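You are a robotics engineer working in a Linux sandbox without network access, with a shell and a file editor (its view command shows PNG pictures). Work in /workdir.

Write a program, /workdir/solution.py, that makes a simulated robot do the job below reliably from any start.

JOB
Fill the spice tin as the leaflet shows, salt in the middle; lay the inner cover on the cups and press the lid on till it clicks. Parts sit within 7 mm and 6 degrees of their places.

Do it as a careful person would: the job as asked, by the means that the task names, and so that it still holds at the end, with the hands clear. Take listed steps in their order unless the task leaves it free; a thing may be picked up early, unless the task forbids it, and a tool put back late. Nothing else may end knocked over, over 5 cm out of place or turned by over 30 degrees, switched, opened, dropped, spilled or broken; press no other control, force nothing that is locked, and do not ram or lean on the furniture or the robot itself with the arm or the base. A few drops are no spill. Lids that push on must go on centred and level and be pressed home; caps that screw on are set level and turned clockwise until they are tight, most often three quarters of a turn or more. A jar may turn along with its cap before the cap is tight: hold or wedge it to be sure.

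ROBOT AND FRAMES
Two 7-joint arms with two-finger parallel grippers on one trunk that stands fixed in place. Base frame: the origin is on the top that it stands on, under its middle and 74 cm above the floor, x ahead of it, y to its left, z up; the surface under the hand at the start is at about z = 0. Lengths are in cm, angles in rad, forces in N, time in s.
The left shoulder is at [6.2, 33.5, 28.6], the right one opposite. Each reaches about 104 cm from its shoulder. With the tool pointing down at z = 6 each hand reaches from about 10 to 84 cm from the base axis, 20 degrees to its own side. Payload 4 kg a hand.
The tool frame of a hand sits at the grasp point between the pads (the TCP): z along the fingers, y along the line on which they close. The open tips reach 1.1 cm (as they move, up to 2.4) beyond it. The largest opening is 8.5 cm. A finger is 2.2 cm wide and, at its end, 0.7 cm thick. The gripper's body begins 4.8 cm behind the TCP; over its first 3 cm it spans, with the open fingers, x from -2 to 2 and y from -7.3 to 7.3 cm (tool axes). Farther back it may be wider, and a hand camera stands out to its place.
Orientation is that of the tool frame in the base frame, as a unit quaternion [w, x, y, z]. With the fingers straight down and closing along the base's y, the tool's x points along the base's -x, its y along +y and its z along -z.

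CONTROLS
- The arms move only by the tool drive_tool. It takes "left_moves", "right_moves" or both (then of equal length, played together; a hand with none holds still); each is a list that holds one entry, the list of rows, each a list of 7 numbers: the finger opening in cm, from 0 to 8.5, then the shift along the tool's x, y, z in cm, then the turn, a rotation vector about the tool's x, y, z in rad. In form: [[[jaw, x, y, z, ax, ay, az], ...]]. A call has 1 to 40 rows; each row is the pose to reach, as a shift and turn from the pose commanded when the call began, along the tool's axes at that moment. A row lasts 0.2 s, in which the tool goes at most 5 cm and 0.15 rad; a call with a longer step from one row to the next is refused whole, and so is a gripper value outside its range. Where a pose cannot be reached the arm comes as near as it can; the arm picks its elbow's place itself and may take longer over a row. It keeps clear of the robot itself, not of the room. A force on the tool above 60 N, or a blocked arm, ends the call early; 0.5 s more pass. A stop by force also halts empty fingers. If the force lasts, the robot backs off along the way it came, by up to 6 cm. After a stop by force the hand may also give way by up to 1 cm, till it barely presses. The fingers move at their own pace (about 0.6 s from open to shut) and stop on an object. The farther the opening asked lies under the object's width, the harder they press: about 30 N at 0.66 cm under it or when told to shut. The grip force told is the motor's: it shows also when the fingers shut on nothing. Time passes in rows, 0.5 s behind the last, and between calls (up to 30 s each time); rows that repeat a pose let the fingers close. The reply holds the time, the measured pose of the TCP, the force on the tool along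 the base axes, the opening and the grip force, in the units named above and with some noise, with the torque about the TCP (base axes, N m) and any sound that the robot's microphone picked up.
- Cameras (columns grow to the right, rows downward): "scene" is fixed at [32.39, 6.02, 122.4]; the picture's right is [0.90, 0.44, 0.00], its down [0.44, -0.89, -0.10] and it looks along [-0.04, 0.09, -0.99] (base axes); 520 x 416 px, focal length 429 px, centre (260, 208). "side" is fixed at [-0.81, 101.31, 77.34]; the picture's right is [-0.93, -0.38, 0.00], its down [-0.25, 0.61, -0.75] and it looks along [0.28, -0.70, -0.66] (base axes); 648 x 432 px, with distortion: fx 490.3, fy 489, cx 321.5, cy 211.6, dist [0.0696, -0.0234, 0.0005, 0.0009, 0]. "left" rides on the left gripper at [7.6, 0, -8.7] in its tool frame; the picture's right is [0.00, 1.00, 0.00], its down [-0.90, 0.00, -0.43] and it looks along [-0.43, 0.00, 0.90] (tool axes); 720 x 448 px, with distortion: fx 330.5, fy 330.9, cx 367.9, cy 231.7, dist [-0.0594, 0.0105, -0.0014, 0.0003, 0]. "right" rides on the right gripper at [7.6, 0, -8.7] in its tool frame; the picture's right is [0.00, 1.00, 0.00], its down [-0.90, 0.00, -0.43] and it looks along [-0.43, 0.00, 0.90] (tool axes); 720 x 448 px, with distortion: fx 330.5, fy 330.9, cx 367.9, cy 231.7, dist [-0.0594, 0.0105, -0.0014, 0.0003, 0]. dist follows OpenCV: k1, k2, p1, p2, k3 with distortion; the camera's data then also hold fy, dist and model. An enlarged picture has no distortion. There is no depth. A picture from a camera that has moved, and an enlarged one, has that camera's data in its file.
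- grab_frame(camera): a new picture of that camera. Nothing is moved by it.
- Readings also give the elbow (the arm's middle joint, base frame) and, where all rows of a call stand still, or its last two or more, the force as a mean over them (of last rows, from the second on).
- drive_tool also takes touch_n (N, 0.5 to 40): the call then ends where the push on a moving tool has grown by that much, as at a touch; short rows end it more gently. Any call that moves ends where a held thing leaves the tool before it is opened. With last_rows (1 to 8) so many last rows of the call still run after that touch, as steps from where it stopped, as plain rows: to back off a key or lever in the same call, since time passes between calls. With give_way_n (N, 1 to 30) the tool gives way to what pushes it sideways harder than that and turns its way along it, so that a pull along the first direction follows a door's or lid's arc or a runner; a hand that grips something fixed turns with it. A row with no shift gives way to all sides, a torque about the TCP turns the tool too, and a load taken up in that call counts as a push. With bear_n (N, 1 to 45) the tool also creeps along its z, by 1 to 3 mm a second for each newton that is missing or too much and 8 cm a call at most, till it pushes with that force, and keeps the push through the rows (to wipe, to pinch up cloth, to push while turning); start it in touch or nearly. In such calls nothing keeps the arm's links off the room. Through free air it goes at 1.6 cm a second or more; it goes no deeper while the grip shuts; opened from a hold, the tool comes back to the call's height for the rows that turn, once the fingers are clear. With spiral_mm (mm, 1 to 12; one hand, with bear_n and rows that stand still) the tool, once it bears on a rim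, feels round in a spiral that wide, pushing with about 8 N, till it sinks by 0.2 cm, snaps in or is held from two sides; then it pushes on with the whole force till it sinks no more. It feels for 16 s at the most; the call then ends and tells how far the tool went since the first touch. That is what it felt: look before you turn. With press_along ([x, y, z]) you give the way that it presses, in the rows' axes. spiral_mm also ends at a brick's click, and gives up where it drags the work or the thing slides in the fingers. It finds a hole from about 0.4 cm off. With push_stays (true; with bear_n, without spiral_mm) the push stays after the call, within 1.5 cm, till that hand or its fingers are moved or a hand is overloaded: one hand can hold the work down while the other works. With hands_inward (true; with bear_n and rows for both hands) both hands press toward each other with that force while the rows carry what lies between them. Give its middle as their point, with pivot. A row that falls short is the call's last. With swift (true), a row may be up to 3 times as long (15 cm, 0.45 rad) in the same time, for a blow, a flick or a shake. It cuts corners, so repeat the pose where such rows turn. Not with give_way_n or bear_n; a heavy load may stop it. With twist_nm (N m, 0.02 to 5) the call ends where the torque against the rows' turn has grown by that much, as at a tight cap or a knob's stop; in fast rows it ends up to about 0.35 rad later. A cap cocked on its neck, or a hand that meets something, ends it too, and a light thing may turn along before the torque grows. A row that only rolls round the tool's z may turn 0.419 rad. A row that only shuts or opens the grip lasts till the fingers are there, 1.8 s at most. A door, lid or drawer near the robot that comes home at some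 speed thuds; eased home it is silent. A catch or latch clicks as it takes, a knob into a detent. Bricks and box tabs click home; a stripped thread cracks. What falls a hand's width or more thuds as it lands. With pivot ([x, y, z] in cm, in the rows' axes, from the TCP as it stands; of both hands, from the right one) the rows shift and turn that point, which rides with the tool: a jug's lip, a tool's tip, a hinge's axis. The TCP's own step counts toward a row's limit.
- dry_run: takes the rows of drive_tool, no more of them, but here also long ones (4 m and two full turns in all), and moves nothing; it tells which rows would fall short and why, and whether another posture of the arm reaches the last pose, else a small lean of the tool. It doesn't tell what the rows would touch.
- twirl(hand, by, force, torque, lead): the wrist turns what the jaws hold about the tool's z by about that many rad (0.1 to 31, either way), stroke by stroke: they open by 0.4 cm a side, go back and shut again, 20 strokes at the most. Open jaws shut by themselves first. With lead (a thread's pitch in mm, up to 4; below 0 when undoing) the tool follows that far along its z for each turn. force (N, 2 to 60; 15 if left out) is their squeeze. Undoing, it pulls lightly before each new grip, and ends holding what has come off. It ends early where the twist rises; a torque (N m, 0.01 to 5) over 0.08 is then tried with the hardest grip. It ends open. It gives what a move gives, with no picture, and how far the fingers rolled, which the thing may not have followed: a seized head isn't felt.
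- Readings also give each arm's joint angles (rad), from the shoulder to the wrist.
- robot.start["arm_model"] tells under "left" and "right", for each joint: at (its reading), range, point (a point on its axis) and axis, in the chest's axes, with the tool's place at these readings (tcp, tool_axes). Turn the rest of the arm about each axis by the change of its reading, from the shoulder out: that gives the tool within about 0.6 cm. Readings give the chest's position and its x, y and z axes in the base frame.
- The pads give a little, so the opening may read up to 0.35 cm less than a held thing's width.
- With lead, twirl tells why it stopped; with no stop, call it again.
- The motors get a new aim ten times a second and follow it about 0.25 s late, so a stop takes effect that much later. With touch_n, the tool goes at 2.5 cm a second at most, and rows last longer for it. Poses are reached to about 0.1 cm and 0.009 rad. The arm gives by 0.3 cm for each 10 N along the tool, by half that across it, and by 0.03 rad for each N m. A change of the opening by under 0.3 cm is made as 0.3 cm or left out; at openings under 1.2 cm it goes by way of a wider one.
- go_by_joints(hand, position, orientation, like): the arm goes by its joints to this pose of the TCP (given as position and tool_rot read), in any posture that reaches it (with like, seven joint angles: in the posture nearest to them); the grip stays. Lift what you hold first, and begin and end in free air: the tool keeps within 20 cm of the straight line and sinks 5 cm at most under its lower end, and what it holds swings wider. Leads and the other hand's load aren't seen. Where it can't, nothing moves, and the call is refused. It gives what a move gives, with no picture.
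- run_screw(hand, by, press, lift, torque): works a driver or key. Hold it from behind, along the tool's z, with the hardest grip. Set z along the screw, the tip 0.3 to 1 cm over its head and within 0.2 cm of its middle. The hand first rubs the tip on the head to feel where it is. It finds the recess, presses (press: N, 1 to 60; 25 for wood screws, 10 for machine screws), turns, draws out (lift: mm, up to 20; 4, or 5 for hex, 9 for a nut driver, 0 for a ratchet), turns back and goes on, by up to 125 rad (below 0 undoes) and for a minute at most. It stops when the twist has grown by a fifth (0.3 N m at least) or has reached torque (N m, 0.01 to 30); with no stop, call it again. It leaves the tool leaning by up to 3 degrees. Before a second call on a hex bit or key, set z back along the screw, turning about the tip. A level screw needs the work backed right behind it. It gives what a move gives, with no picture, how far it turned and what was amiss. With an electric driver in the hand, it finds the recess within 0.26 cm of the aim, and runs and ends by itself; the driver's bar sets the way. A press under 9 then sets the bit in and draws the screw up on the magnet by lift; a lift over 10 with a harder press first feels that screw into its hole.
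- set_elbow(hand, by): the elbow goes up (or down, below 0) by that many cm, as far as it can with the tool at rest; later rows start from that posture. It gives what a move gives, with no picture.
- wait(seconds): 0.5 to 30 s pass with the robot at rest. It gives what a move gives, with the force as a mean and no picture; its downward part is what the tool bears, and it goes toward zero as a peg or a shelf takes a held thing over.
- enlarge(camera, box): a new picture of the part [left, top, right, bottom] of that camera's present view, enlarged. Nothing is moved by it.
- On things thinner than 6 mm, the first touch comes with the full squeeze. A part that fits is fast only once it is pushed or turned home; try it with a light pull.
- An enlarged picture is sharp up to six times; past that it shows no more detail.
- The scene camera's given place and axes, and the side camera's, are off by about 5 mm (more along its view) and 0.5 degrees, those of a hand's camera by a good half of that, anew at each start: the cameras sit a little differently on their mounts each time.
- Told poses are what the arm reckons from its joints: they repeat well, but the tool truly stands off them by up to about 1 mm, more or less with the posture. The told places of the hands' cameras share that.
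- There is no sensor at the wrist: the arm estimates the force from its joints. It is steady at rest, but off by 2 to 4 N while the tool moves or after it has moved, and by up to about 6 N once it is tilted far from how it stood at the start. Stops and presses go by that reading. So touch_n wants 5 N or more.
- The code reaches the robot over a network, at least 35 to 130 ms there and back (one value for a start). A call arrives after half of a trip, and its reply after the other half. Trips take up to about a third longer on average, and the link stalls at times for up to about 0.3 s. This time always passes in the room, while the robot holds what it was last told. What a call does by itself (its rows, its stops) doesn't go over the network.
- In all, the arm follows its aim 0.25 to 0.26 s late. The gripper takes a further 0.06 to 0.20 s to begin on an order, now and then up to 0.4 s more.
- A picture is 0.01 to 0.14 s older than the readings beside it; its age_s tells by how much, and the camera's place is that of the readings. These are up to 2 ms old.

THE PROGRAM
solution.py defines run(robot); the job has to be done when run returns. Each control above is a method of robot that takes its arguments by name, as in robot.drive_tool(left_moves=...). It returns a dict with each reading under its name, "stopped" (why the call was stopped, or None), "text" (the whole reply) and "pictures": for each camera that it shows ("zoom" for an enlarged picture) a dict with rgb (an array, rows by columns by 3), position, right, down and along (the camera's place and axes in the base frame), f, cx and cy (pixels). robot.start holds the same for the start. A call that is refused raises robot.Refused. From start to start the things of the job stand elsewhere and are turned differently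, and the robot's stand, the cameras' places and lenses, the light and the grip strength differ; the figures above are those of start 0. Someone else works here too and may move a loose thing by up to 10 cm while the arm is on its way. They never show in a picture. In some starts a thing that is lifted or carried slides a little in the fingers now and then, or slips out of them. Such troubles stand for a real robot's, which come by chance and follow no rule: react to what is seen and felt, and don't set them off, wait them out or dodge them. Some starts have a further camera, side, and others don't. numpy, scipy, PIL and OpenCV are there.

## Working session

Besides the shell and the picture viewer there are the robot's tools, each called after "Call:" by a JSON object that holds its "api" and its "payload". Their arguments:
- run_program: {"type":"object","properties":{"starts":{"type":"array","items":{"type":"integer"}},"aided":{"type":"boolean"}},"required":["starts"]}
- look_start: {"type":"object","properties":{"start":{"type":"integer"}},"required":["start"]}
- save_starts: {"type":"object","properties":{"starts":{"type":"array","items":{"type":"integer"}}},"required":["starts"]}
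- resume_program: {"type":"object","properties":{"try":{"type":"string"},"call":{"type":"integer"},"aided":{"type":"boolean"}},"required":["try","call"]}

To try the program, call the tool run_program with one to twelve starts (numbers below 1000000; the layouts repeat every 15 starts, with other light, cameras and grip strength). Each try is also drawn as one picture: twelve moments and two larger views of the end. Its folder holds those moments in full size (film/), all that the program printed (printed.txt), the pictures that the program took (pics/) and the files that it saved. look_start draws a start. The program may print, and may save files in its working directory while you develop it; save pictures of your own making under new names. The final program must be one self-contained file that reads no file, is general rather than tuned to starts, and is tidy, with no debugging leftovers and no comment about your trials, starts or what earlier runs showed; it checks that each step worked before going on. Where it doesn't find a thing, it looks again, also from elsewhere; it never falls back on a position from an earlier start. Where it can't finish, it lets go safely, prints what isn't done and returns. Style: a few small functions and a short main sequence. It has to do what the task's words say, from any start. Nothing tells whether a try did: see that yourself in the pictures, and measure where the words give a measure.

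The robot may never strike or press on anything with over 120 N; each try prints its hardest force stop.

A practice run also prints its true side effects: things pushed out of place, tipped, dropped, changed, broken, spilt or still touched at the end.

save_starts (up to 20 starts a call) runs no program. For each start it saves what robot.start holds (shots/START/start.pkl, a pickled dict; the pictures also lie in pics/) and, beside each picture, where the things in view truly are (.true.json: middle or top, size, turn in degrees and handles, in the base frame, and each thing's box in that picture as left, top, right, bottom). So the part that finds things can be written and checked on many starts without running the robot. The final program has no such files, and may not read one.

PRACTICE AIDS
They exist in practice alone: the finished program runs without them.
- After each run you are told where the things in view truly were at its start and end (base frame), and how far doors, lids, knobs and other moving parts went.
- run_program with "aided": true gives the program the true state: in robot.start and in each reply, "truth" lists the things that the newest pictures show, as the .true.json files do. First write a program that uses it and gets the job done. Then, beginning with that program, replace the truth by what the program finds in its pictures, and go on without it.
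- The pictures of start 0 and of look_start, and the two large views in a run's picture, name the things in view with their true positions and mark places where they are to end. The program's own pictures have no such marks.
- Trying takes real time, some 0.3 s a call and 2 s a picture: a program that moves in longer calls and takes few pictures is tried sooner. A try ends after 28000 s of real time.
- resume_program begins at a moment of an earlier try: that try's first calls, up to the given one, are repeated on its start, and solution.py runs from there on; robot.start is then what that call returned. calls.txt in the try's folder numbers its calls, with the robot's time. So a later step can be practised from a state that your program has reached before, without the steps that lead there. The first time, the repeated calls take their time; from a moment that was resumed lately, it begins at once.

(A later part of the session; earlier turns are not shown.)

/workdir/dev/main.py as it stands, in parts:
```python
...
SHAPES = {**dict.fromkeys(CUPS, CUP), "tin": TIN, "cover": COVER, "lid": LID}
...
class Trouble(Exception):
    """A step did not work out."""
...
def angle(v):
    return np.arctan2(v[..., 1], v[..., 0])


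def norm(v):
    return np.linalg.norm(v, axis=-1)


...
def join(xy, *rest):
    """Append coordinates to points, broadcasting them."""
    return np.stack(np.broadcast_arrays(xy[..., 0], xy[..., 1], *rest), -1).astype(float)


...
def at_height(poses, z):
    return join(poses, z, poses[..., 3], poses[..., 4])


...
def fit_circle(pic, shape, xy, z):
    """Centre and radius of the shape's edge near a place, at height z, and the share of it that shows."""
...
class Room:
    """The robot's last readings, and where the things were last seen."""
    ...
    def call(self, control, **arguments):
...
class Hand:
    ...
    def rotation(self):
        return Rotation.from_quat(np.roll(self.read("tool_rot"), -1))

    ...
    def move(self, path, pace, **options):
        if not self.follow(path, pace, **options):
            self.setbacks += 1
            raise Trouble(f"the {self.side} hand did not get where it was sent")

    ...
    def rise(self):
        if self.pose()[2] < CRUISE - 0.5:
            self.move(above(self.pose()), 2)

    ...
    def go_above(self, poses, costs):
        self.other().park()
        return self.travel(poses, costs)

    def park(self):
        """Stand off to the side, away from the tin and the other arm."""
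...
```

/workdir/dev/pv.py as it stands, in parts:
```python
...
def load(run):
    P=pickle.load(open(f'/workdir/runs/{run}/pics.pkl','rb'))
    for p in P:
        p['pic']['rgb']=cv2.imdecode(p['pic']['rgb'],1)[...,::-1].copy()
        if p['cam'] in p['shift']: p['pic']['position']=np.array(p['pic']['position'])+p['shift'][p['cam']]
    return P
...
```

```bash
cd /workdir/runs; for s in 0 1 4; do echo == $s; grep CAL 016_start$s/log.txt; awk '/PLACED salt/{f=1} /PLACED cover/{f=0} f' 016_start$s/log.txt | grep -E "FIT inspect tin|FIT pick_up|set_into_tin|TROUBLE|FIT inspect cover.*q 0.[5-9]" | grep -v "pic \|let_go" | sed -E 's/ q \[[^]]*\]//' | cut -c1-125; done
```

```text
== 0
  37.9 CAL right [-0.04 -0.05 -0.24]
  56.7 CAL left [ 0.04 -0.11 -0.3 ]
 368.5    FIT inspect tin [27.72 20.76] dr -0.01 q 0.91 moved 0.17 err [0.02 0.06]
 373.3    FIT pick_up cover [33.52 62.01] dr 0.04 q 0.83 moved 0.01 err [-0.08  0.01]
 377.7    FIT pick_up cover [33.54 61.97] dr 0.04 q 0.77 moved 0.08 err [-0.06 -0.03]
 381.8    FIT pick_up cover [33.58 61.93] dr 0.06 q 0.70 moved 0.06 err [-0.12 -0.07]
 388.2 #223 set_into_tin left [27.79 20.72 14.52 -0.52  0.  ] w 1.84 gf 23.7 F [ 0.1  1.6 -0.7] 
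 388.2    FIT set_into_tin cover [27.75 20.75] dr 0.12 q 0.66 moved 0.04 err [-0.15  0.05]
 390.7 #225 set_into_tin left [27.78 20.83 11.08 -0.52  0.  ] w 1.84 gf 23.3 F [-0.1  0.3  0.1] 
 392.6 #226 set_into_tin left [27.83 20.79 10.73 -0.53 -0.  ] w 1.84 gf 23.9 F [ 0.3  1.7 -1.3] 
 396.0 #227 set_into_tin left [27.79 20.68  8.13 -0.52 -0.01] w 1.84 gf 23.3 F [ 0.1 -0.1  0.4] 
 398.4 #228 set_into_tin left [27.74 20.77  7.71 -0.52 -0.  ] w 1.84 gf 22.8 F [ 1.  -0.5  1.5] ['stopped in row 9 (left hand
 403.4    FIT inspect tin [27.75 20.73] dr -0.02 q 0.84 moved 0.19 err [0.05 0.03]
 403.4    FIT inspect cover [27.74 20.78] dr -0.00 q 0.73 moved 0.05 err [-0.06  0.08]
== 1
  38.2 CAL right [0.13 0.34 0.2 ]
  57.2 CAL left [-0.09 -0.11 -0.  ]
 337.8    FIT inspect tin [31.07 19.57] dr -0.02 q 0.96 moved 0.15 err [ 0.07 -0.03]
 342.8    FIT pick_up cover [34.55 61.41] dr 0.05 q 0.82 moved 0.10 err [-0.05 -0.09]
 347.4    FIT pick_up cover [34.55 61.37] dr 0.07 q 0.79 moved 0.13 err [-0.05 -0.13]
 351.6    FIT pick_up cover [34.52 61.33] dr 0.10 q 0.72 moved 0.05 err [-0.08 -0.17]
 358.3 #193 set_into_tin left [31.17 19.56 14.4  -0.52 -0.  ] w 1.82 gf 23.6 F [0.2 0.2 1.9] 
 358.3    FIT set_into_tin cover [31.25 19.44] dr 0.09 q 0.66 moved 0.13 err [-0.15  0.04]
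 361.0 #195 set_into_tin left [31.07 19.65 11.05 -0.53  0.  ] w 1.82 gf 24.1 F [-0.6  2.1  1.7] 
 363.0 #196 set_into_tin left [31.08 19.63 10.7  -0.53  0.  ] w 1.82 gf 23.8 F [0.  1.9 1.4] 
 365.7 #197 set_into_tin left [31.   19.6   9.27 -0.53 -0.01] w 1.82 gf 23.8 F [0.1 0.4 1.5] ['stopped in row 10 (left hand):
 367.4 #198 set_into_tin left [30.99 19.62  8.87 -0.52  0.  ] w 1.82 gf 23.8 F [-1.   0.6  1.1] ['stopped in row 6 (left hand
 367.4 TROUBLE set_into_tin the cover caught on its way in
 385.7    FIT inspect tin [31.17 19.44] dr -0.01 q 0.94 moved 0.09 err [ 0.07 -0.06]
 389.9    FIT pick_up cover [33.11 44.09] dr 0.03 q 0.88 moved 0.11 err [-0.09 -0.01]
 394.5    FIT pick_up cover [33.08 44.07] dr 0.05 q 0.83 moved 0.06 err [-0.12 -0.03]
 398.8    FIT pick_up cover [33.07 43.97] dr 0.07 q 0.69 moved 0.09 err [-0.13 -0.13]
 404.5 #219 set_into_tin left [31.03 19.41 14.4  -0.53 -0.01] w 1.86 gf 24.0 F [-0.2 -1.2 -0.2] 
 404.5    FIT set_into_tin cover [30.95 19.27] dr 0.07 q 0.64 moved 0.09 err [-0.15 -0.03]
 407.1 #221 set_into_tin left [31.31 19.52 11.06 -0.52  0.  ] w 1.86 gf 23.7 F [-1.1  1.8 -0.2] 
 409.1 #222 set_into_tin left [31.35 19.51 10.76 -0.52  0.  ] w 1.86 gf 24.1 F [ 0.1  2.8 -0.3] 
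 412.5 #223 set_into_tin left [31.22 19.48  8.1  -0.52  0.01] w 1.86 gf 24.5 F [0.8 1.5 0.9] 
 415.2 #224 set_into_tin left [31.22 19.49  7.71 -0.52  0.  ] w 1.86 gf 24.1 F [1.  2.  2.1] ['stopped in row 11 (left hand):
 420.4    FIT inspect tin [31.16 19.46] dr 0.01 q 0.82 moved 0.12 err [ 0.06 -0.04]
 420.4    FIT inspect cover [31.21 19.39] dr 0.02 q 0.80 moved 0.08 err [-0.09 -0.11]
== 4
  51.2 CAL right [-0.56  0.15 -0.15]
  70.4 CAL left [ 0.11  0.19 -0.3 ]
 429.1    FIT inspect tin [31.67 19.59] dr -0.02 q 0.92 moved 0.09 err [ 0.17 -0.01]
 434.1    FIT pick_up cover [22.62 59.85] dr 0.03 q 0.86 moved 0.03 err [ 0.02 -0.05]
 438.8    FIT pick_up cover [22.61 59.81] dr 0.06 q 0.82 moved 0.04 err [ 0.01 -0.09]
 443.2    FIT pick_up cover [22.61 59.73] dr 0.09 q 0.72 moved 0.08 err [ 0.01 -0.07]
 450.3 #248 set_into_tin left [31.77 19.66 14.47 -0.52  0.  ] w 1.87 gf 26.1 F [ 1.2  1.3 -1.7] 
 450.3    FIT set_into_tin cover [31.77 19.73] dr 0.07 q 0.70 moved 0.12 err [-0.03  0.13]
 452.9 #250 set_into_tin left [31.71 19.58 11.11 -0.52  0.  ] w 1.87 gf 26.1 F [0.8 1.  0.2] 
 454.9 #251 set_into_tin left [31.77 19.57 10.84 -0.52  0.  ] w 1.87 gf 26.0 F [0.9 2.1 0.6] 
 457.8 #252 set_into_tin left [31.74 19.62  9.12 -0.52 -0.01] w 1.85 gf 26.1 F [-2.7  1.5  0.2] ['stopped in row 11 (left han
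 459.2 #253 set_into_tin left [31.77 19.6   9.03 -0.53 -0.  ] w 1.85 gf 25.9 F [-0.8  0.5 -0.9] ['stopped in row 4 (left hand
 459.2 TROUBLE set_into_tin the cover caught on its way in
 479.7    FIT inspect tin [31.83 19.65] dr -0.01 q 0.90 moved 0.04 err [0.13 0.05]
 484.7    FIT pick_up cover [23.09 55.  ] dr 0.02 q 0.88 moved 0.11 err [-0.01 -0.  ]
 489.4    FIT pick_up cover [23.06 54.98] dr 0.05 q 0.85 moved 0.11 err [-0.04 -0.02]
 493.7    FIT pick_up cover [23.09 54.87] dr 0.06 q 0.72 moved 0.11 err [-0.01 -0.03]
 500.3 #274 set_into_tin left [31.85 19.63 14.61 -0.52 -0.  ] w 1.85 gf 30.2 F [1.5 1.2 0.4] 
 500.3    FIT set_into_tin cover [31.81 19.73] dr 0.07 q 0.70 moved 0.10 err [0.01 0.03]
 503.0 #276 set_into_tin left [31.9  19.66 10.94 -0.53 -0.  ] w 1.85 gf 30.0 F [ 0.1  1.8 -1.1] 
 504.9 #277 set_into_tin left [31.92 19.69 10.66 -0.52 -0.  ] w 1.85 gf 30.0 F [ 0.9  1.9 -0.8] 
 507.1 #278 set_into_tin left [31.93 19.61  9.65 -0.52  0.  ] w 1.85 gf 29.4 F [ 0.   1.2 -0.2] ['stopped in row 8 (left hand
 508.6 #279 set_into_tin left [31.93 19.62  9.55 -0.53  0.  ] w 1.85 gf 29.9 F [ 1.1  1.6 -1.2] ['stopped in row 4 (left hand
 508.6 TROUBLE set_into_tin the cover caught on its way in
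 529.4    FIT inspect tin [31.9  19.68] dr -0.01 q 0.93 moved 0.03 err [ 0.2  -0.02]
 534.0    FIT pick_up cover [23.07 54.98] dr 0.02 q 0.87 moved 0.06 err [-0.03 -0.02]
 538.6    FIT pick_up cover [23.06 54.95] dr 0.05 q 0.83 moved 0.04 err [-0.04 -0.05]
 542.8    FIT pick_up cover [23.08 54.9 ] dr 0.08 q 0.71 moved 0.06 err [-0.02 -0.1 ]
 549.7 #300 set_into_tin left [31.93 19.63 14.54 -0.52 -0.  ] w 1.87 gf 27.1 F [ 0.2  3.6 -0.3] 
 549.7    FIT set_into_tin cover [31.91 19.72] dr 0.05 q 0.69 moved 0.10 err [0.01 0.02]
 552.3 #302 set_into_tin left [31.93 19.77 10.96 -0.52  0.  ] w 1.87 gf 27.1 F [-0.4  1.8  0.6] 
 554.1 #303 set_into_tin left [31.97 19.67 10.82 -0.52  0.  ] w 1.87 gf 27.5 F [0.  1.8 0.3] 
 557.0 #304 set_into_tin left [31.92 19.67  9.05 -0.52 -0.01] w 1.87 gf 27.3 F [0.5 2.1 0.2] ['stopped in row 11 (left hand):
 559.0 #305 set_into_tin left [31.97 19.7   8.17 -0.52  0.  ] w 1.87 gf 27.6 F [2.2 0.8 1. ] 
 561.8 #306 set_into_tin left [32.   19.7   7.75 -0.53 -0.  ] w 1.87 gf 26.9 F [0.8 1.1 0.7] ['stopped in row 11 (left hand):
 567.0    FIT inspect tin [31.96 19.7 ] dr 0.01 q 0.85 moved 0.15 err [ 0.16 -0.  ]
 567.0    FIT inspect cover [32.18 19.72] dr 0.11 q 0.62 moved 0.22 err [0.18 0.02]
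```

```bash
cd /workdir; cat dev/main.py > solution.py; cat >> solution.py <<'EOF'

import pickle
def run(robot):
    room = Room(robot)
    for h in room.hands: h.park()
    T = {t["name"]: t for t in robot.grab_frame(camera="scene")["truth"]}
    T.update({t["name"]: t for t in robot.start["truth"]})
    out = []
    right, left = room.hands
    for h, name, full, zs, jaw in [(right, "tin", "spice tin", (17, 12), 8.5), (right, "lid", "window lid", (14.5, 7.9, 4.4), 4.6), (right, "coriander", "coriander cup", (14.5, 8.8), 7.5),
                                   (left, "tin", "spice tin", (17, 12), 8.5), (left, "cover", "inner cover", (14.5, 6.3, 2.8), 3.7), (left, "coriander", "coriander cup", (14.5, 8.8), 7.5)]:
        try:
            xy = np.array(T[full]["centre"][:2]); h.jaw = jaw
            az = angle(xy - h.shoulder[:2])
            for tw in (1.57, 0, -1.57):
                pose = join(xy, 14.5, az + tw, 0)
                h.go_above(pose, np.zeros(1))
                xy2 = np.array({t["name"]: t for t in robot.grab_frame(camera=h.side)["truth"]}[full]["centre"][:2])
                if norm(xy2 - xy) > 0.3: raise Trouble("moved")
                for z in zs:
                    h.move(at_height(pose, z), 2, touch_n=10)
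                    r = room.call("grab_frame", camera=h.side); p = dict(r["pictures"][h.side]); p["rgb"] = cv2.imencode(".jpg", p["rgb"][..., ::-1], [1, 97])[1]
                    out.append(dict(side=h.side, name=name, z=z, tw=tw, pic=p, R=h.rotation().as_matrix(), pose=h.pose(), true={t["name"]: t for t in r["truth"]}[full]["centre"]))
        except Trouble as t: print(name, t)
    for h in room.hands: h.rise()
    pickle.dump(out, open("two.pkl", "wb"))
EOF
```

```text
(no output)
```

Call:
{"api": "run_program", "payload": {"starts": [2,3,4,7,8,9], "aided": true}}

```text
start 2: the program ran to its end; ended at 262 s after 167 calls; force stops 0; side effects: none; picture: runs/017_start2/film.png
truly, at the start (base frame, cm): spice tin middle [30.9, 19.6, 3.7], turned -97.0 degrees; salt cup middle [14.9, 45.2, 2.3], turned -92.0 degrees; turmeric cup middle [12.8, 11.3, 2.3], turned -114.0 degrees; chilli cup middle [34.4, 35.1, 2.3], turned -100.0 degrees; coriander cup middle [38.5, 3.1, 2.3], turned -101.0 degrees; mustard seed cup middle [39.2, 46.1, 2.3], turned -106.0 degrees; fennel cup middle [25.1, 36.0, 2.3], turned -70.0 degrees; cumin cup middle [16.5, -0.7, 2.3], turned -99.0 degrees; inner cover middle [20.9, 60.0, 1.0], turned -98.0 degrees; window lid middle [40.5, -19.8, 1.9], turned -98.0 degrees; leaflet middle [57.4, 31.7, 13.3], turned -97.0 degrees
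truly, at the end (base frame, cm): spice tin middle [30.9, 19.6, 3.7], turned -97.0 degrees; salt cup middle [14.9, 45.2, 2.3], turned -92.0 degrees; turmeric cup middle [12.8, 11.3, 2.3], turned -114.0 degrees; chilli cup middle [34.4, 35.1, 2.3], turned -100.0 degrees; coriander cup middle [38.5, 3.1, 2.3], turned -101.0 degrees; mustard seed cup middle [39.2, 46.1, 2.3], turned -106.0 degrees; fennel cup middle [25.1, 36.0, 2.3], turned -70.0 degrees; cumin cup middle [16.5, -0.7, 2.3], turned -99.0 degrees; inner cover middle [20.9, 60.0, 1.0], turned -98.0 degrees; window lid middle [40.5, -19.8, 1.9], turned -98.0 degrees; leaflet middle [57.4, 31.7, 13.3], turned -97.0 degrees

start 3: the program ran to its end; ended at 248 s after 167 calls; force stops 0; side effects: none; picture: runs/017_start3/film.png
truly, at the start (base frame, cm): spice tin middle [31.1, 19.9, 3.7], turned -83.0 degrees; salt cup middle [19.6, 42.9, 2.3], turned -85.0 degrees; turmeric cup middle [22.4, 4.2, 2.3], turned -75.0 degrees; chilli cup middle [33.6, 35.4, 2.3], turned -87.0 degrees; coriander cup middle [35.2, 4.5, 2.3], turned -97.0 degrees; mustard seed cup middle [29.0, 44.1, 2.3], turned -106.0 degrees; fennel cup middle [11.7, 23.6, 2.3], turned -92.0 degrees; cumin cup middle [13.1, 7.0, 2.3], turned -99.0 degrees; inner cover middle [28.2, 59.1, 1.0], turned -98.0 degrees; window lid middle [32.2, -19.4, 1.9], turned -96.0 degrees; leaflet middle [57.4, 29.5, 13.3], turned -81.0 degrees
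truly, at the end (base frame, cm): spice tin middle [31.1, 19.9, 3.7], turned -83.0 degrees; salt cup middle [19.6, 42.9, 2.3], turned -85.0 degrees; turmeric cup middle [22.4, 4.2, 2.3], turned -75.0 degrees; chilli cup middle [33.6, 35.4, 2.3], turned -87.0 degrees; coriander cup middle [35.2, 4.5, 2.3], turned -97.0 degrees; mustard seed cup middle [29.0, 44.1, 2.3], turned -106.0 degrees; fennel cup middle [11.7, 23.6, 2.3], turned -92.0 degrees; cumin cup middle [13.1, 7.0, 2.3], turned -99.0 degrees; inner cover middle [28.2, 59.1, 1.0], turned -98.0 degrees; window lid middle [32.2, -19.4, 1.9], turned -96.0 degrees; leaflet middle [57.4, 29.5, 13.3], turned -81.0 degrees

start 4: the program ran to its end; ended at 262 s after 167 calls; force stops 0; side effects: none; picture: runs/017_start4/film.png
truly, at the start (base frame, cm): spice tin middle [31.3, 19.4, 3.7], turned -89.0 degrees; salt cup middle [13.5, 44.2, 2.3], turned -61.0 degrees; turmeric cup middle [14.3, 7.3, 2.3], turned -110.0 degrees; chilli cup middle [34.4, 34.1, 2.3], turned -99.0 degrees; coriander cup middle [33.7, 3.1, 2.3], turned -87.0 degrees; mustard seed cup middle [34.7, 44.3, 2.3], turned -104.0 degrees; fennel cup middle [25.7, 39.5, 2.3], turned -89.0 degrees; cumin cup middle [21.1, -2.8, 2.3], turned -61.0 degrees; inner cover middle [22.6, 59.9, 1.0], turned -79.0 degrees; window lid middle [37.6, -13.5, 1.9], turned -91.0 degrees; leaflet middle [55.3, 24.1, 13.3], turned -82.0 degrees
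truly, at the end (base frame, cm): spice tin middle [31.3, 19.4, 3.7], turned -89.0 degrees; salt cup middle [13.5, 44.2, 2.3], turned -61.0 degrees; turmeric cup middle [14.3, 7.3, 2.3], turned -110.0 degrees; chilli cup middle [34.4, 34.1, 2.3], turned -99.0 degrees; coriander cup middle [33.7, 3.1, 2.3], turned -87.0 degrees; mustard seed cup middle [34.7, 44.3, 2.3], turned -104.0 degrees; fennel cup middle [25.7, 39.5, 2.3], turned -89.0 degrees; cumin cup middle [21.1, -2.8, 2.3], turned -61.0 degrees; inner cover middle [22.6, 59.9, 1.0], turned -79.0 degrees; window lid middle [37.6, -13.5, 1.9], turned -91.0 degrees; leaflet middle [55.3, 24.1, 13.3], turned -82.0 degrees

start 7: the program ran to its end; ended at 256 s after 167 calls; force stops 0; side effects: none; picture: runs/017_start7/film.png
truly, at the start (base frame, cm): spice tin middle [33.4, 20.0, 3.7], turned -92.0 degrees; salt cup middle [14.8, 44.2, 2.3], turned -69.0 degrees; turmeric cup middle [17.6, 10.9, 2.3], turned -114.0 degrees; chilli cup middle [35.7, 34.4, 2.3], turned -84.0 degrees; coriander cup middle [33.2, 3.3, 2.3], turned -83.0 degrees; mustard seed cup middle [23.9, 44.0, 2.3], turned -106.0 degrees; fennel cup middle [17.3, 23.0, 2.3], turned -73.0 degrees; cumin cup middle [16.2, 0.9, 2.3], turned -84.0 degrees; inner cover middle [38.0, 60.5, 1.0], turned -101.0 degrees; window lid middle [34.2, -22.4, 1.9], turned -123.0 degrees; leaflet middle [60.9, 21.7, 13.3], turned -95.0 degrees
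truly, at the end (base frame, cm): spice tin middle [33.4, 20.0, 3.7], turned -92.0 degrees; salt cup middle [14.8, 44.2, 2.3], turned -69.0 degrees; turmeric cup middle [17.6, 10.9, 2.3], turned -114.0 degrees; chilli cup middle [35.7, 34.4, 2.3], turned -84.0 degrees; coriander cup middle [33.2, 3.3, 2.3], turned -83.0 degrees; mustard seed cup middle [23.9, 44.0, 2.3], turned -106.0 degrees; fennel cup middle [17.3, 23.0, 2.3], turned -73.0 degrees; cumin cup middle [16.2, 0.9, 2.3], turned -84.0 degrees; inner cover middle [38.0, 60.5, 1.0], turned -101.0 degrees; window lid middle [34.2, -22.4, 1.9], turned -123.0 degrees; leaflet middle [60.9, 21.7, 13.3], turned -95.0 degrees

start 8: the program ran to its end; ended at 259 s after 167 calls; force stops 0; side effects: none; picture: runs/017_start8/film.png
truly, at the start (base frame, cm): spice tin middle [31.2, 19.4, 3.7], turned -91.0 degrees; salt cup middle [21.8, 46.0, 2.3], turned -54.0 degrees; turmeric cup middle [12.3, 15.5, 2.3], turned -102.0 degrees; chilli cup middle [38.7, 39.0, 2.3], turned -86.0 degrees; coriander cup middle [32.6, 3.7, 2.3], turned -87.0 degrees; mustard seed cup middle [34.0, 46.8, 2.3], turned -95.0 degrees; fennel cup middle [18.6, 34.0, 2.3], turned -87.0 degrees; cumin cup middle [17.1, -2.3, 2.3], turned -127.0 degrees; inner cover middle [41.0, 60.8, 1.0], turned -85.0 degrees; window lid middle [41.7, -15.8, 1.9], turned -86.0 degrees; leaflet middle [54.1, 22.9, 13.3], turned -92.0 degrees
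truly, at the end (base frame, cm): spice tin middle [31.2, 19.4, 3.7], turned -91.0 degrees; salt cup middle [21.8, 46.0, 2.3], turned -54.0 degrees; turmeric cup middle [12.3, 15.5, 2.3], turned -102.0 degrees; chilli cup middle [38.7, 39.0, 2.3], turned -86.0 degrees; coriander cup middle [32.6, 3.7, 2.3], turned -87.0 degrees; mustard seed cup middle [34.0, 46.8, 2.3], turned -95.0 degrees; fennel cup middle [18.6, 34.0, 2.3], turned -87.0 degrees; cumin cup middle [17.1, -2.3, 2.3], turned -127.0 degrees; inner cover middle [41.0, 60.8, 1.0], turned -85.0 degrees; window lid middle [41.7, -15.8, 1.9], turned -86.0 degrees; leaflet middle [54.1, 22.9, 13.3], turned -92.0 degrees

start 9: the program ran to its end; ended at 202 s after 132 calls; force stops 0; side effects: none; picture: runs/017_start9/film.png
truly, at the start (base frame, cm): spice tin middle [31.6, 19.6, 3.7], turned -92.0 degrees; salt cup middle [13.6, 44.0, 2.3], turned -95.0 degrees; turmeric cup middle [13.2, 13.5, 2.3], turned -119.0 degrees; chilli cup middle [31.9, 34.7, 2.3], turned -115.0 degrees; coriander cup middle [34.3, 4.2, 2.3], turned -76.0 degrees; mustard seed cup middle [37.0, 45.3, 2.3], turned -65.0 degrees; fennel cup middle [15.6, 24.0, 2.3], turned -109.0 degrees; cumin cup middle [18.5, -4.0, 2.3], turned -87.0 degrees; inner cover middle [20.7, 60.4, 1.0], turned -89.0 degrees; window lid middle [29.7, -21.7, 1.9], turned -93.0 degrees; leaflet middle [57.6, 30.8, 13.3], turned -78.0 degrees
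truly, at the end (base frame, cm): spice tin middle [39.1, 20.9, 3.7], turned -93.0 degrees; salt cup middle [13.6, 44.0, 2.3], turned -95.0 degrees; turmeric cup middle [13.2, 13.5, 2.3], turned -119.0 degrees; chilli cup middle [31.9, 34.7, 2.3], turned -115.0 degrees; coriander cup middle [34.3, 4.2, 2.3], turned -76.0 degrees; mustard seed cup middle [37.0, 45.3, 2.3], turned -65.0 degrees; fennel cup middle [15.6, 24.0, 2.3], turned -109.0 degrees; cumin cup middle [18.5, -4.0, 2.3], turned -87.0 degrees; inner cover middle [20.7, 60.4, 1.0], turned -89.0 degrees; window lid middle [29.7, -21.7, 1.9], turned -93.0 degrees; leaflet middle [57.6, 30.8, 13.3], turned -78.0 degrees
tin moved
tin moved
```

```bash
cd /workdir/dev; cat > two.py <<'EOF'
import pickle,sys,numpy as np,cv2,collections
import main; from main import *
np.set_printoptions(suppress=True,precision=2,linewidth=170,floatmode='fixed',sign=' ')
tab=collections.defaultdict(list)
for s in (2,3,4,7,8,9):
    D=pickle.load(open(f'../runs/017_start{s}/two.pkl','rb'))
    for d in D: d['pic']['rgb']=cv2.imdecode(d['pic']['rgb'],1)[...,::-1].copy(); d['pic']['position']=np.array(d['pic']['position'])
    for side in ('right','left'):
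        def solve(name,z,shift):
            E=[d for d in D if d['side']==side and d['name']==name and d['z']==z]
            if len(E)<3: return None
            A,b,dr,q=[],[],[],[]
            for d in E:
                pic={**d['pic'],'position':d['pic']['position']+d['R']@shift}; sh=SHAPES[name]
                c,r,qq=fit_circle(pic,sh,np.array(d['true'][:2]),sh.edge_z)
                A.append(np.c_[np.eye(2),-d['R'][:2,:2]]); b.append(c); dr.append(r-sh.edge_radius); q.append(qq)
            x,res,*_=np.linalg.lstsq(np.vstack(A),np.concatenate(b),rcond=None)
            return x[2:],np.mean(dr),np.sqrt(res[0]/2),np.mean(q),x[:2]-E[0]['true'][:2]
        sh=np.zeros(3)
        if solve('tin',17,sh) is None: continue
        for k in range(3):
            o=solve('tin',17,sh); sh=sh+np.r_[o[0],o[1]*18.3/9]
        print(s,side,'shift',sh)
        for name,z in sorted({(d['name'],d['z']) for d in D if d['side']==side}):
            o=solve(name,z,sh)
            if o: tab[name,z].append(np.r_[-o[0],o[1:4],o[4]])
for k,v in sorted(tab.items()):
    v=np.array(v); print(f'{k[0]:10}{k[1]:5} n{len(v):3} bias(tool x,y),dr,res,q,fk mean',v.mean(0),'sd',v.std(0))
EOF
python3 two.py
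```

```text
2 right shift [-0.09  0.20  0.42]
2 left shift [ 0.10 -0.31 -0.49]
3 right shift [-0.07  0.10  0.44]
3 left shift [ 0.21 -0.37 -0.11]
4 right shift [-0.55  0.14 -0.16]
4 left shift [ 0.12  0.20 -0.30]
7 right shift [-0.00 -0.15 -0.27]
7 left shift [ 0.29  0.00 -0.21]
8 right shift [ 0.28  0.25 -0.46]
8 left shift [-0.32 -0.24  0.19]
coriander   8.8 n 10 bias(tool x,y),dr,res,q,fk mean [-0.03  0.00  0.01  0.01  0.87  0.03  0.03] sd [ 0.04  0.02  0.00  0.01  0.01  0.07  0.07]
coriander  14.5 n 10 bias(tool x,y),dr,res,q,fk mean [-0.01 -0.01  0.01  0.02  0.94  0.04  0.02] sd [ 0.02  0.02  0.00  0.00  0.01  0.07  0.07]
cover       2.8 n  5 bias(tool x,y),dr,res,q,fk mean [-0.10  0.00  0.07  0.01  0.74  0.01 -0.04] sd [ 0.03  0.01  0.01  0.01  0.01  0.04  0.03]
cover       6.3 n  5 bias(tool x,y),dr,res,q,fk mean [-0.08 -0.01  0.05  0.01  0.80  0.01 -0.03] sd [ 0.01  0.00  0.01  0.01  0.01  0.04  0.03]
cover      14.5 n  5 bias(tool x,y),dr,res,q,fk mean [-0.05 -0.01  0.02  0.01  0.86 -0.00 -0.03] sd [ 0.02  0.01  0.00  0.00  0.01  0.04  0.04]
lid         4.4 n  5 bias(tool x,y),dr,res,q,fk mean [-0.05  0.01 -0.00  0.01  0.76  0.03  0.05] sd [ 0.02  0.02  0.01  0.00  0.02  0.02  0.06]
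lid         7.9 n  5 bias(tool x,y),dr,res,q,fk mean [-0.04  0.02 -0.00  0.01  0.81  0.03  0.06] sd [ 0.01  0.02  0.01  0.01  0.01  0.02  0.06]
lid        14.5 n  5 bias(tool x,y),dr,res,q,fk mean [-0.01  0.00  0.02  0.03  0.77  0.05  0.06] sd [ 0.02  0.01  0.01  0.02  0.03  0.04  0.06]
tin          12 n 10 bias(tool x,y),dr,res,q,fk mean [-0.01  0.00 -0.00  0.02  0.80  0.07  0.03] sd [ 0.02  0.01  0.01  0.01  0.02  0.05  0.07]
tin          17 n 10 bias(tool x,y),dr,res,q,fk mean [ 0.00  0.00 -0.00  0.02  0.91  0.07  0.03] sd [ 0.00  0.00  0.00  0.01  0.03  0.05  0.06]
```

```bash
cd /workdir/runs; awk '/has moved/{f=1} /PLACED coriander/{print; exit} f' 016_start4/log.txt | grep -v "pic " | sed -E 's/ q \[[^]]*\]//' | cut -c1-135 | tail -38; grep -h PLACED 016_start[014]/log.txt; cd ../dev; for c in "8.65, 0.35" "8.64, 0.37"; do sed -i "s/^COVER = Shape(8.7, 1.9, [0-9.]*, [0-9.]*,/COVER = Shape(8.7, 1.9, $c,/" main.py; python3 two.py | grep "^cover"; done; sed -i "s/^LID = Shape(9.6, 3.8, [0-9.]*, [0-9.]*,/LID = Shape(9.6, 3.8, 9.25, 1.6,/" main.py;  python3 two.py | grep "^lid"
```

```text
  94.2    FIT pick_up coriander [28.35  4.13] dr 0.01 q 0.84 moved 0.13 err [-0.05  0.03]
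  96.8 #43 pick_up right [28.36  4.17  5.31  1.05 -0.  ] w 7.51 gf 0.1 F [ 0.2 -0.4  2.7] 
  98.4 #44 pick_up right [28.36  4.17  5.34  1.05 -0.  ] w 5.59 gf 26.9 F [ 0.6 -0.4  3. ] 
  98.4    FIT pick_up coriander [28.29  4.1 ] dr 0.01 q 0.82 moved 0.07 err [-0.01 -0.1 ]
 100.9 #46 pick_up right [28.43  4.16 14.51  1.05 -0.  ] w 5.59 gf 26.8 F [ 1.7  1.2 -1. ] 
 104.0 #48 set_into_tin right [34.43 24.53 14.45  1.07 -0.  ] w 5.59 gf 26.9 F [ 0.1 -0.4 -1.5] 
 104.0    FIT set_into_tin coriander [34.32 24.45] dr 0.03 q 0.78 moved 0.02 err [ 0.02 -0.15]
 104.0    FIT set_into_tin tin [31.35 19.48] dr 0.03 q 0.63 moved 0.21 err [0.05 0.08]
 107.2 #50 set_into_tin right [34.31 24.88 11.28  1.07  0.  ] w 5.59 gf 26.8 F [-0.6  0.9  0.5] 
 111.2 #51 set_into_tin right [34.39 24.79  7.09  1.07  0.  ] w 5.59 gf 26.6 F [0.1 0.1 0.6] 
 112.7 #52 let_go<set_into_tin right [34.39 24.78  7.08  1.07 -0.  ] w 6.24 gf 0.0 F [-0.9 -0.5 -1.3] 
 114.7 #53 let_go<set_into_tin right [34.3  24.85 14.57  1.07 -0.  ] w 6.24 gf 0.0 F [ 2.1  1.2 -0.8] 
 116.8 #55 inspect right [31.38 19.4  17.01  1.05 -0.  ] w 8.53 gf 0.0 F [ 2.3  0.8 -1.1] 
 116.8    FIT inspect tin [31.45 19.63] dr 0.00 q 0.93 moved 0.15 err [0.05 0.03]
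 116.8    FIT inspect coriander [33.72 24.94] dr -0.01 q 0.87 moved 0.60 err [0.02 0.04]
 116.8 SLIDE coriander [-0.6   0.04]
 119.5 #58 slide_cup<slide_cup right [33.75 24.98 14.46  1.07  0.  ] w 1.51 gf 0.1 F [ 0.  -0.1 -0.2] 
 121.3 #59 slide_cup<slide_cup right [33.67 24.93  8.62  1.07 -0.  ] w 1.51 gf 0.1 F [0.4 0.  0.2] 
 124.0 #60 slide_cup<slide_cup right [33.68 24.99  6.61  1.08 -0.  ] w 1.51 gf 0.0 F [0.8 0.9 1.1] 
 125.4 #61 slide_cup<slide_cup right [33.69 24.99  6.7   1.08 -0.  ] w 3.48 gf 0.1 F [0.6 0.3 0. ] 
 127.4 #62 slide_cup<slide_cup right [34.31 24.89  6.62  1.08 -0.  ] w 3.48 gf 0.0 F [-1.1  0.3  0.7] 
 129.0 #63 slide_cup<slide_cup right [34.36 24.9   6.67  1.08 -0.  ] w 1.95 gf 0.3 F [-0.7  0.2  3.1] 
 131.0 #64 slide_cup<slide_cup right [34.36 24.87 14.43  1.07 -0.  ] w 1.95 gf 0.1 F [-0.4  1.5 -1.2] 
 133.0 #66 inspect right [31.39 19.66 17.08  1.05  0.  ] w 8.53 gf 0.1 F [ 0.9  1.  -0.8] 
 133.0    FIT inspect tin [31.46 19.61] dr -0.00 q 0.89 moved 0.12 err [0.06 0.01]
 133.0    FIT inspect coriander [33.95 25.06] dr -0.01 q 0.85 moved 0.42 err [ 0.05 -0.04]
 133.0 SLIDE coriander [-0.38  0.19]
 135.5 #69 slide_cup<slide_cup right [34.05 24.96 14.4   1.06 -0.  ] w 1.51 gf 0.0 F [-0.3 -0.4  0.8] 
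 137.3 #70 slide_cup<slide_cup right [33.88 25.17  8.68  1.07  0.  ] w 1.51 gf 0.1 F [ 1.2  1.1 -0.5] 
 139.9 #71 slide_cup<slide_cup right [34.02 25.04  6.64  1.07 -0.  ] w 1.51 gf 0.1 F [-0.2  0.   1. ] 
 141.4 #72 slide_cup<slide_cup right [34.03 25.04  6.66  1.07 -0.01] w 3.48 gf 0.1 F [ 0.  -0.2  0.1] 
 143.0 #73 slide_cup<slide_cup right [34.34 24.91  6.66  1.07  0.  ] w 3.51 gf 0.0 F [-2.3  1.2 -1.8] 
 144.6 #74 slide_cup<slide_cup right [34.33 24.92  6.65  1.07  0.  ] w 2.03 gf 0.1 F [-2.1  1.2 -1.7] 
 146.7 #75 slide_cup<slide_cup right [34.32 24.85 14.54  1.07  0.  ] w 2.03 gf 0.1 F [ 0.5  0.3 -2. ] 
 148.7 #77 inspect right [31.49 19.6  16.98  1.05  0.  ] w 8.53 gf 0.1 F [-0.2  0.7  0.3] 
 148.7    FIT inspect tin [31.46 19.64] dr 0.01 q 0.91 moved 0.02 err [0.06 0.04]
 148.7    FIT inspect coriander [34.25 24.9 ] dr -0.00 q 0.85 moved 0.09 err [ 0.05 -0.  ]
 148.7 PLACED coriander seen [-0.07 -0.01] true [-0.07  0.03]
  90.1 PLACED coriander seen [-0.02 -0.04] true [ 0.02 -0.05]
 119.4 PLACED chilli seen [-0.04  0.11] true [0.   0.09]
 148.5 PLACED turmeric seen [-0.    0.03] true [-0.02  0.04]
 183.5 PLACED cumin seen [-0.08 -0.03] true [-0.02 -0.05]
 239.8 PLACED fennel seen [-0.08  0.04] true [-0.    0.01]
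 308.8 PLACED mustard seen [-0.13 -0.05] true [-0.08 -0.14]
 365.9 PLACED salt seen [-0.01  0.07] true [0. 0.]
 403.4 PLACED cover seen [-0.    0.05] true [0.1 0. ]
 468.7 PLACED lid seen [0.08 0.18] true [0. 0.]
  91.5 PLACED coriander seen [-0.1  -0.03] true [-0.01  0.01]
 124.1 PLACED chilli seen [ 0.   -0.04] true [ 0.   -0.09]
 163.2 PLACED turmeric seen [-0.   -0.05] true [0.01 0.  ]
 204.0 PLACED cumin seen [ 0.09 -0.12] true [ 0.11 -0.11]
 242.1 PLACED fennel seen [-0.01 -0.07] true [-0.   -0.01]
 279.2 PLACED mustard seen [ 0.07 -0.13] true [ 0.09 -0.1 ]
 335.0 PLACED salt seen [-0.07 -0.15] true [ 0.  -0.1]
 420.4 PLACED cover seen [ 0.04 -0.07] true [0.2 0. ]
 456.4 PLACED lid seen [-0.07 -0.03] true [0. 0.]
 148.7 PLACED coriander seen [-0.07 -0.01] true [-0.07  0.03]
 189.7 PLACED chilli seen [0.01 0.01] true [ 0.1  -0.05]
 227.4 PLACED turmeric seen [0.03 0.14] true [0.07 0.12]
 257.8 PLACED cumin seen [ 0.01 -0.05] true [ 0.07 -0.03]
 332.8 PLACED fennel seen [ 0.04 -0.03] true [ 0.1  -0.05]
 369.4 PLACED mustard seen [0.01 0.07] true [0.13 0.08]
 426.4 PLACED salt seen [-0.14  0.18] true [0.  0.2]
 567.0 PLACED cover seen [0.22 0.02] true [0.2 0. ]
 611.2 PLACED lid seen [0.04 0.1 ] true [0.1 0. ]
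cover       2.8 n  5 bias(tool x,y),dr,res,q,fk mean [ 0.00  0.00 -0.02  0.01  0.74  0.01 -0.04] sd [ 0.02  0.01  0.01  0.00  0.01  0.04  0.03]
cover       6.3 n  5 bias(tool x,y),dr,res,q,fk mean [-0.00 -0.01 -0.01  0.01  0.80  0.01 -0.03] sd [ 0.01  0.01  0.01  0.01  0.01  0.04  0.03]
cover      14.5 n  5 bias(tool x,y),dr,res,q,fk mean [ 0.00 -0.01 -0.00  0.01  0.86  0.00 -0.03] sd [ 0.01  0.01  0.00  0.00  0.01  0.04  0.04]
cover       2.8 n  5 bias(tool x,y),dr,res,q,fk mean [ 0.02  0.00 -0.02  0.01  0.74  0.01 -0.04] sd [ 0.03  0.02  0.01  0.00  0.01  0.04  0.03]
cover       6.3 n  5 bias(tool x,y),dr,res,q,fk mean [ 0.01 -0.01 -0.01  0.02  0.80  0.01 -0.03] sd [ 0.01  0.01  0.01  0.01  0.01  0.04  0.03]
cover      14.5 n  5 bias(tool x,y),dr,res,q,fk mean [ 0.01 -0.01 -0.00  0.01  0.86  0.00 -0.03] sd [ 0.01  0.01  0.00  0.00  0.01  0.04  0.04]
lid         4.4 n  5 bias(tool x,y),dr,res,q,fk mean [-0.01  0.01 -0.02  0.01  0.77  0.03  0.05] sd [ 0.02  0.02  0.01  0.01  0.02  0.02  0.06]
lid         7.9 n  5 bias(tool x,y),dr,res,q,fk mean [-0.02  0.01 -0.01  0.01  0.81  0.03  0.06] sd [ 0.01  0.02  0.01  0.01  0.01  0.02  0.06]
lid        14.5 n  5 bias(tool x,y),dr,res,q,fk mean [ 0.00  0.00  0.01  0.02  0.78  0.05  0.06] sd [ 0.01  0.01  0.01  0.02  0.04  0.03  0.06]
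```

```bash
cd /workdir; sed -i "s/^COVER = Shape(8.7, 1.9, [0-9.]*, [0-9.]*,/COVER = Shape(8.7, 1.9, 8.65, 0.35,/" dev/main.py; cat > solution.py <<'EOF'
import numpy as np
def run(robot):
    def show(r, tag):
        t = [x for x in robot.grab_frame(camera="left").get("truth", []) if "lid" in x["name"]]
        extra = [l[:40] for l in r["text"].split("\n") if not l.startswith(("clock", "left", "right", "chest"))]
        print(tag, r["left_position"], r["left_wrist_force"], r["left_grip_width"], [(x["centre"], x["foot_top_z"]) for x in t], extra)
    r = robot.drive_tool(left_moves=[[[1.75,0,0,0.1*k,0,0,0] for k in range(1,4)]], touch_n=6); show(r, "near")
    r = robot.drive_tool(left_moves=[[[1.75,0,0,0.1*k,0,0,0] for k in range(1,30)]], touch_n=25); show(r, "press")
    r = robot.drive_tool(left_moves=[[[3.3,0,0,0,0,0,0]]*3]); show(r, "open")
    r = robot.drive_tool(left_moves=[[[3.3,0,0,-2,0,0,0]]*3]); show(r, "up")
EOF
```

```text
(no output)
```

Call:
{"api": "resume_program", "payload": {"try": "016_start1", "call": 247, "aided": true}}

```text
start 1: the program ran to its end; ended at 456 s after 8 calls; force stops 0; side effects: none; picture: runs/018_start1/film.png
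truly, at the start (base frame, cm): spice tin middle [31.0, 19.9, 3.7], turned -88.0 degrees; salt cup middle [14.2, 41.8, 2.3], turned -112.0 degrees; turmeric cup middle [14.4, 17.3, 2.3], turned -120.0 degrees; chilli cup middle [30.4, 35.2, 2.3], turned -101.0 degrees; coriander cup middle [25.8, 4.4, 2.3], turned -103.0 degrees; mustard seed cup middle [33.9, 44.9, 2.3], turned -110.0 degrees; fennel cup middle [16.9, 27.1, 2.3], turned -92.0 degrees; cumin cup middle [13.5, 1.5, 2.3], turned -81.0 degrees; inner cover middle [34.6, 61.5, 1.0], turned -83.0 degrees; window lid middle [20.1, -18.1, 1.9], turned -88.0 degrees; leaflet middle [56.5, 13.4, 13.3], turned -101.0 degrees
truly, at the end (base frame, cm): spice tin middle [31.1, 19.5, 3.7], turned -88.0 degrees; salt cup middle [31.1, 19.4, 2.7], turned 174.0 degrees; turmeric cup middle [34.1, 14.3, 2.7], turned -47.0 degrees; chilli cup middle [37.2, 19.4, 2.7], turned -175.0 degrees; coriander cup middle [34.1, 24.7, 2.7], turned 31.0 degrees; mustard seed cup middle [28.3, 24.6, 2.7], turned 176.0 degrees; fennel cup middle [25.1, 19.5, 2.7], turned -93.0 degrees; cumin cup middle [28.2, 14.2, 2.7], turned -154.0 degrees; inner cover middle [31.3, 19.4, 5.9], turned -143.0 degrees; window lid middle [31.1, 19.5, 8.1], turned -43.0 degrees; leaflet middle [56.5, 13.4, 13.3], turned -101.0 degrees
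near [31.23, 19.48, 10.82] [2.1, 0.6, -0.6] 2.77 [([31.2, 19.5, 8.4], [6.4, 10.3])] []
press [31.21, 19.51, 10.61] [1.3, 0.9, 1.4] 2.77 [([31.1, 19.5, 8.1], [6.2, 10.0])] ['heard: snap', 'stopped in row 12 (left hand): the force']
open [31.21, 19.51, 10.6] [1.9, 0.7, 0.2] 3.34 [([31.1, 19.5, 8.1], [6.2, 10.0])] []
up [31.16, 19.53, 12.59] [2.2, -0.3, -1.3] 3.34 [([31.1, 19.5, 8.1], [6.2, 10.0])] []
```

Call:
{"api": "look_start", "payload": {"start": 3}}

```text
clock: 0.0
left_position: [46.27, 58.32, 25.35]
left_tool_rot: [0.0, 0.0, 1.0, 0.001]
left_wrist_force: [0.0, 0.0, 0.0]
left_wrist_torque: [0.0, 0.0, 0.0]
left_grip_width: 8.51
left_finger_force: 0.0
left_joint angles: [-0.274, 0.454, 0.443, 1.482, -0.199, 1.251, -2.4]
left_elbow: [23.81, 38.6, 66.3]
right_position: [37.45, 3.49, 27.24]
right_tool_rot: [0.0, 0.001, 1.0, 0.0]
right_wrist_force: [0.0, 0.0, 0.0]
right_wrist_torque: [0.0, 0.0, 0.0]
right_grip_width: 8.51
right_finger_force: 0.1
right_joint angles: [0.843, 0.44, -0.023, 1.403, 0.01, 1.299, 2.276]
right_elbow: [18.3, -19.99, 66.6]
chest position: [0.01, -0.0, 28.57]
chest axes: [[1.0, -0.0004, 0.0], [0.0004, 1.0, 0.0], [0.0, 0.0, 1.0]]
pictures: runs/019_start3/pics/000_scene.png, runs/019_start3/pics/000_right.png, runs/019_start3/pics/000_left.png, runs/019_start3/pics/000_side.png
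```

```bash
cd /workdir; ls pics pics/* | head -20; cat start0/pics/000_scene.json | head -c 1500
```

```text
pics:
{"position": [32.39, 6.02, 122.4], "right": [0.8993, 0.4373, 0.0], "down": [0.4351, -0.8948, -0.1007], "along": [-0.044, 0.0906, -0.9949], "f": 429.3, "cx": 260.0, "cy": 208.0, "age_s": 0.119}ls: cannot access 'pics/*': No such file or directory
```

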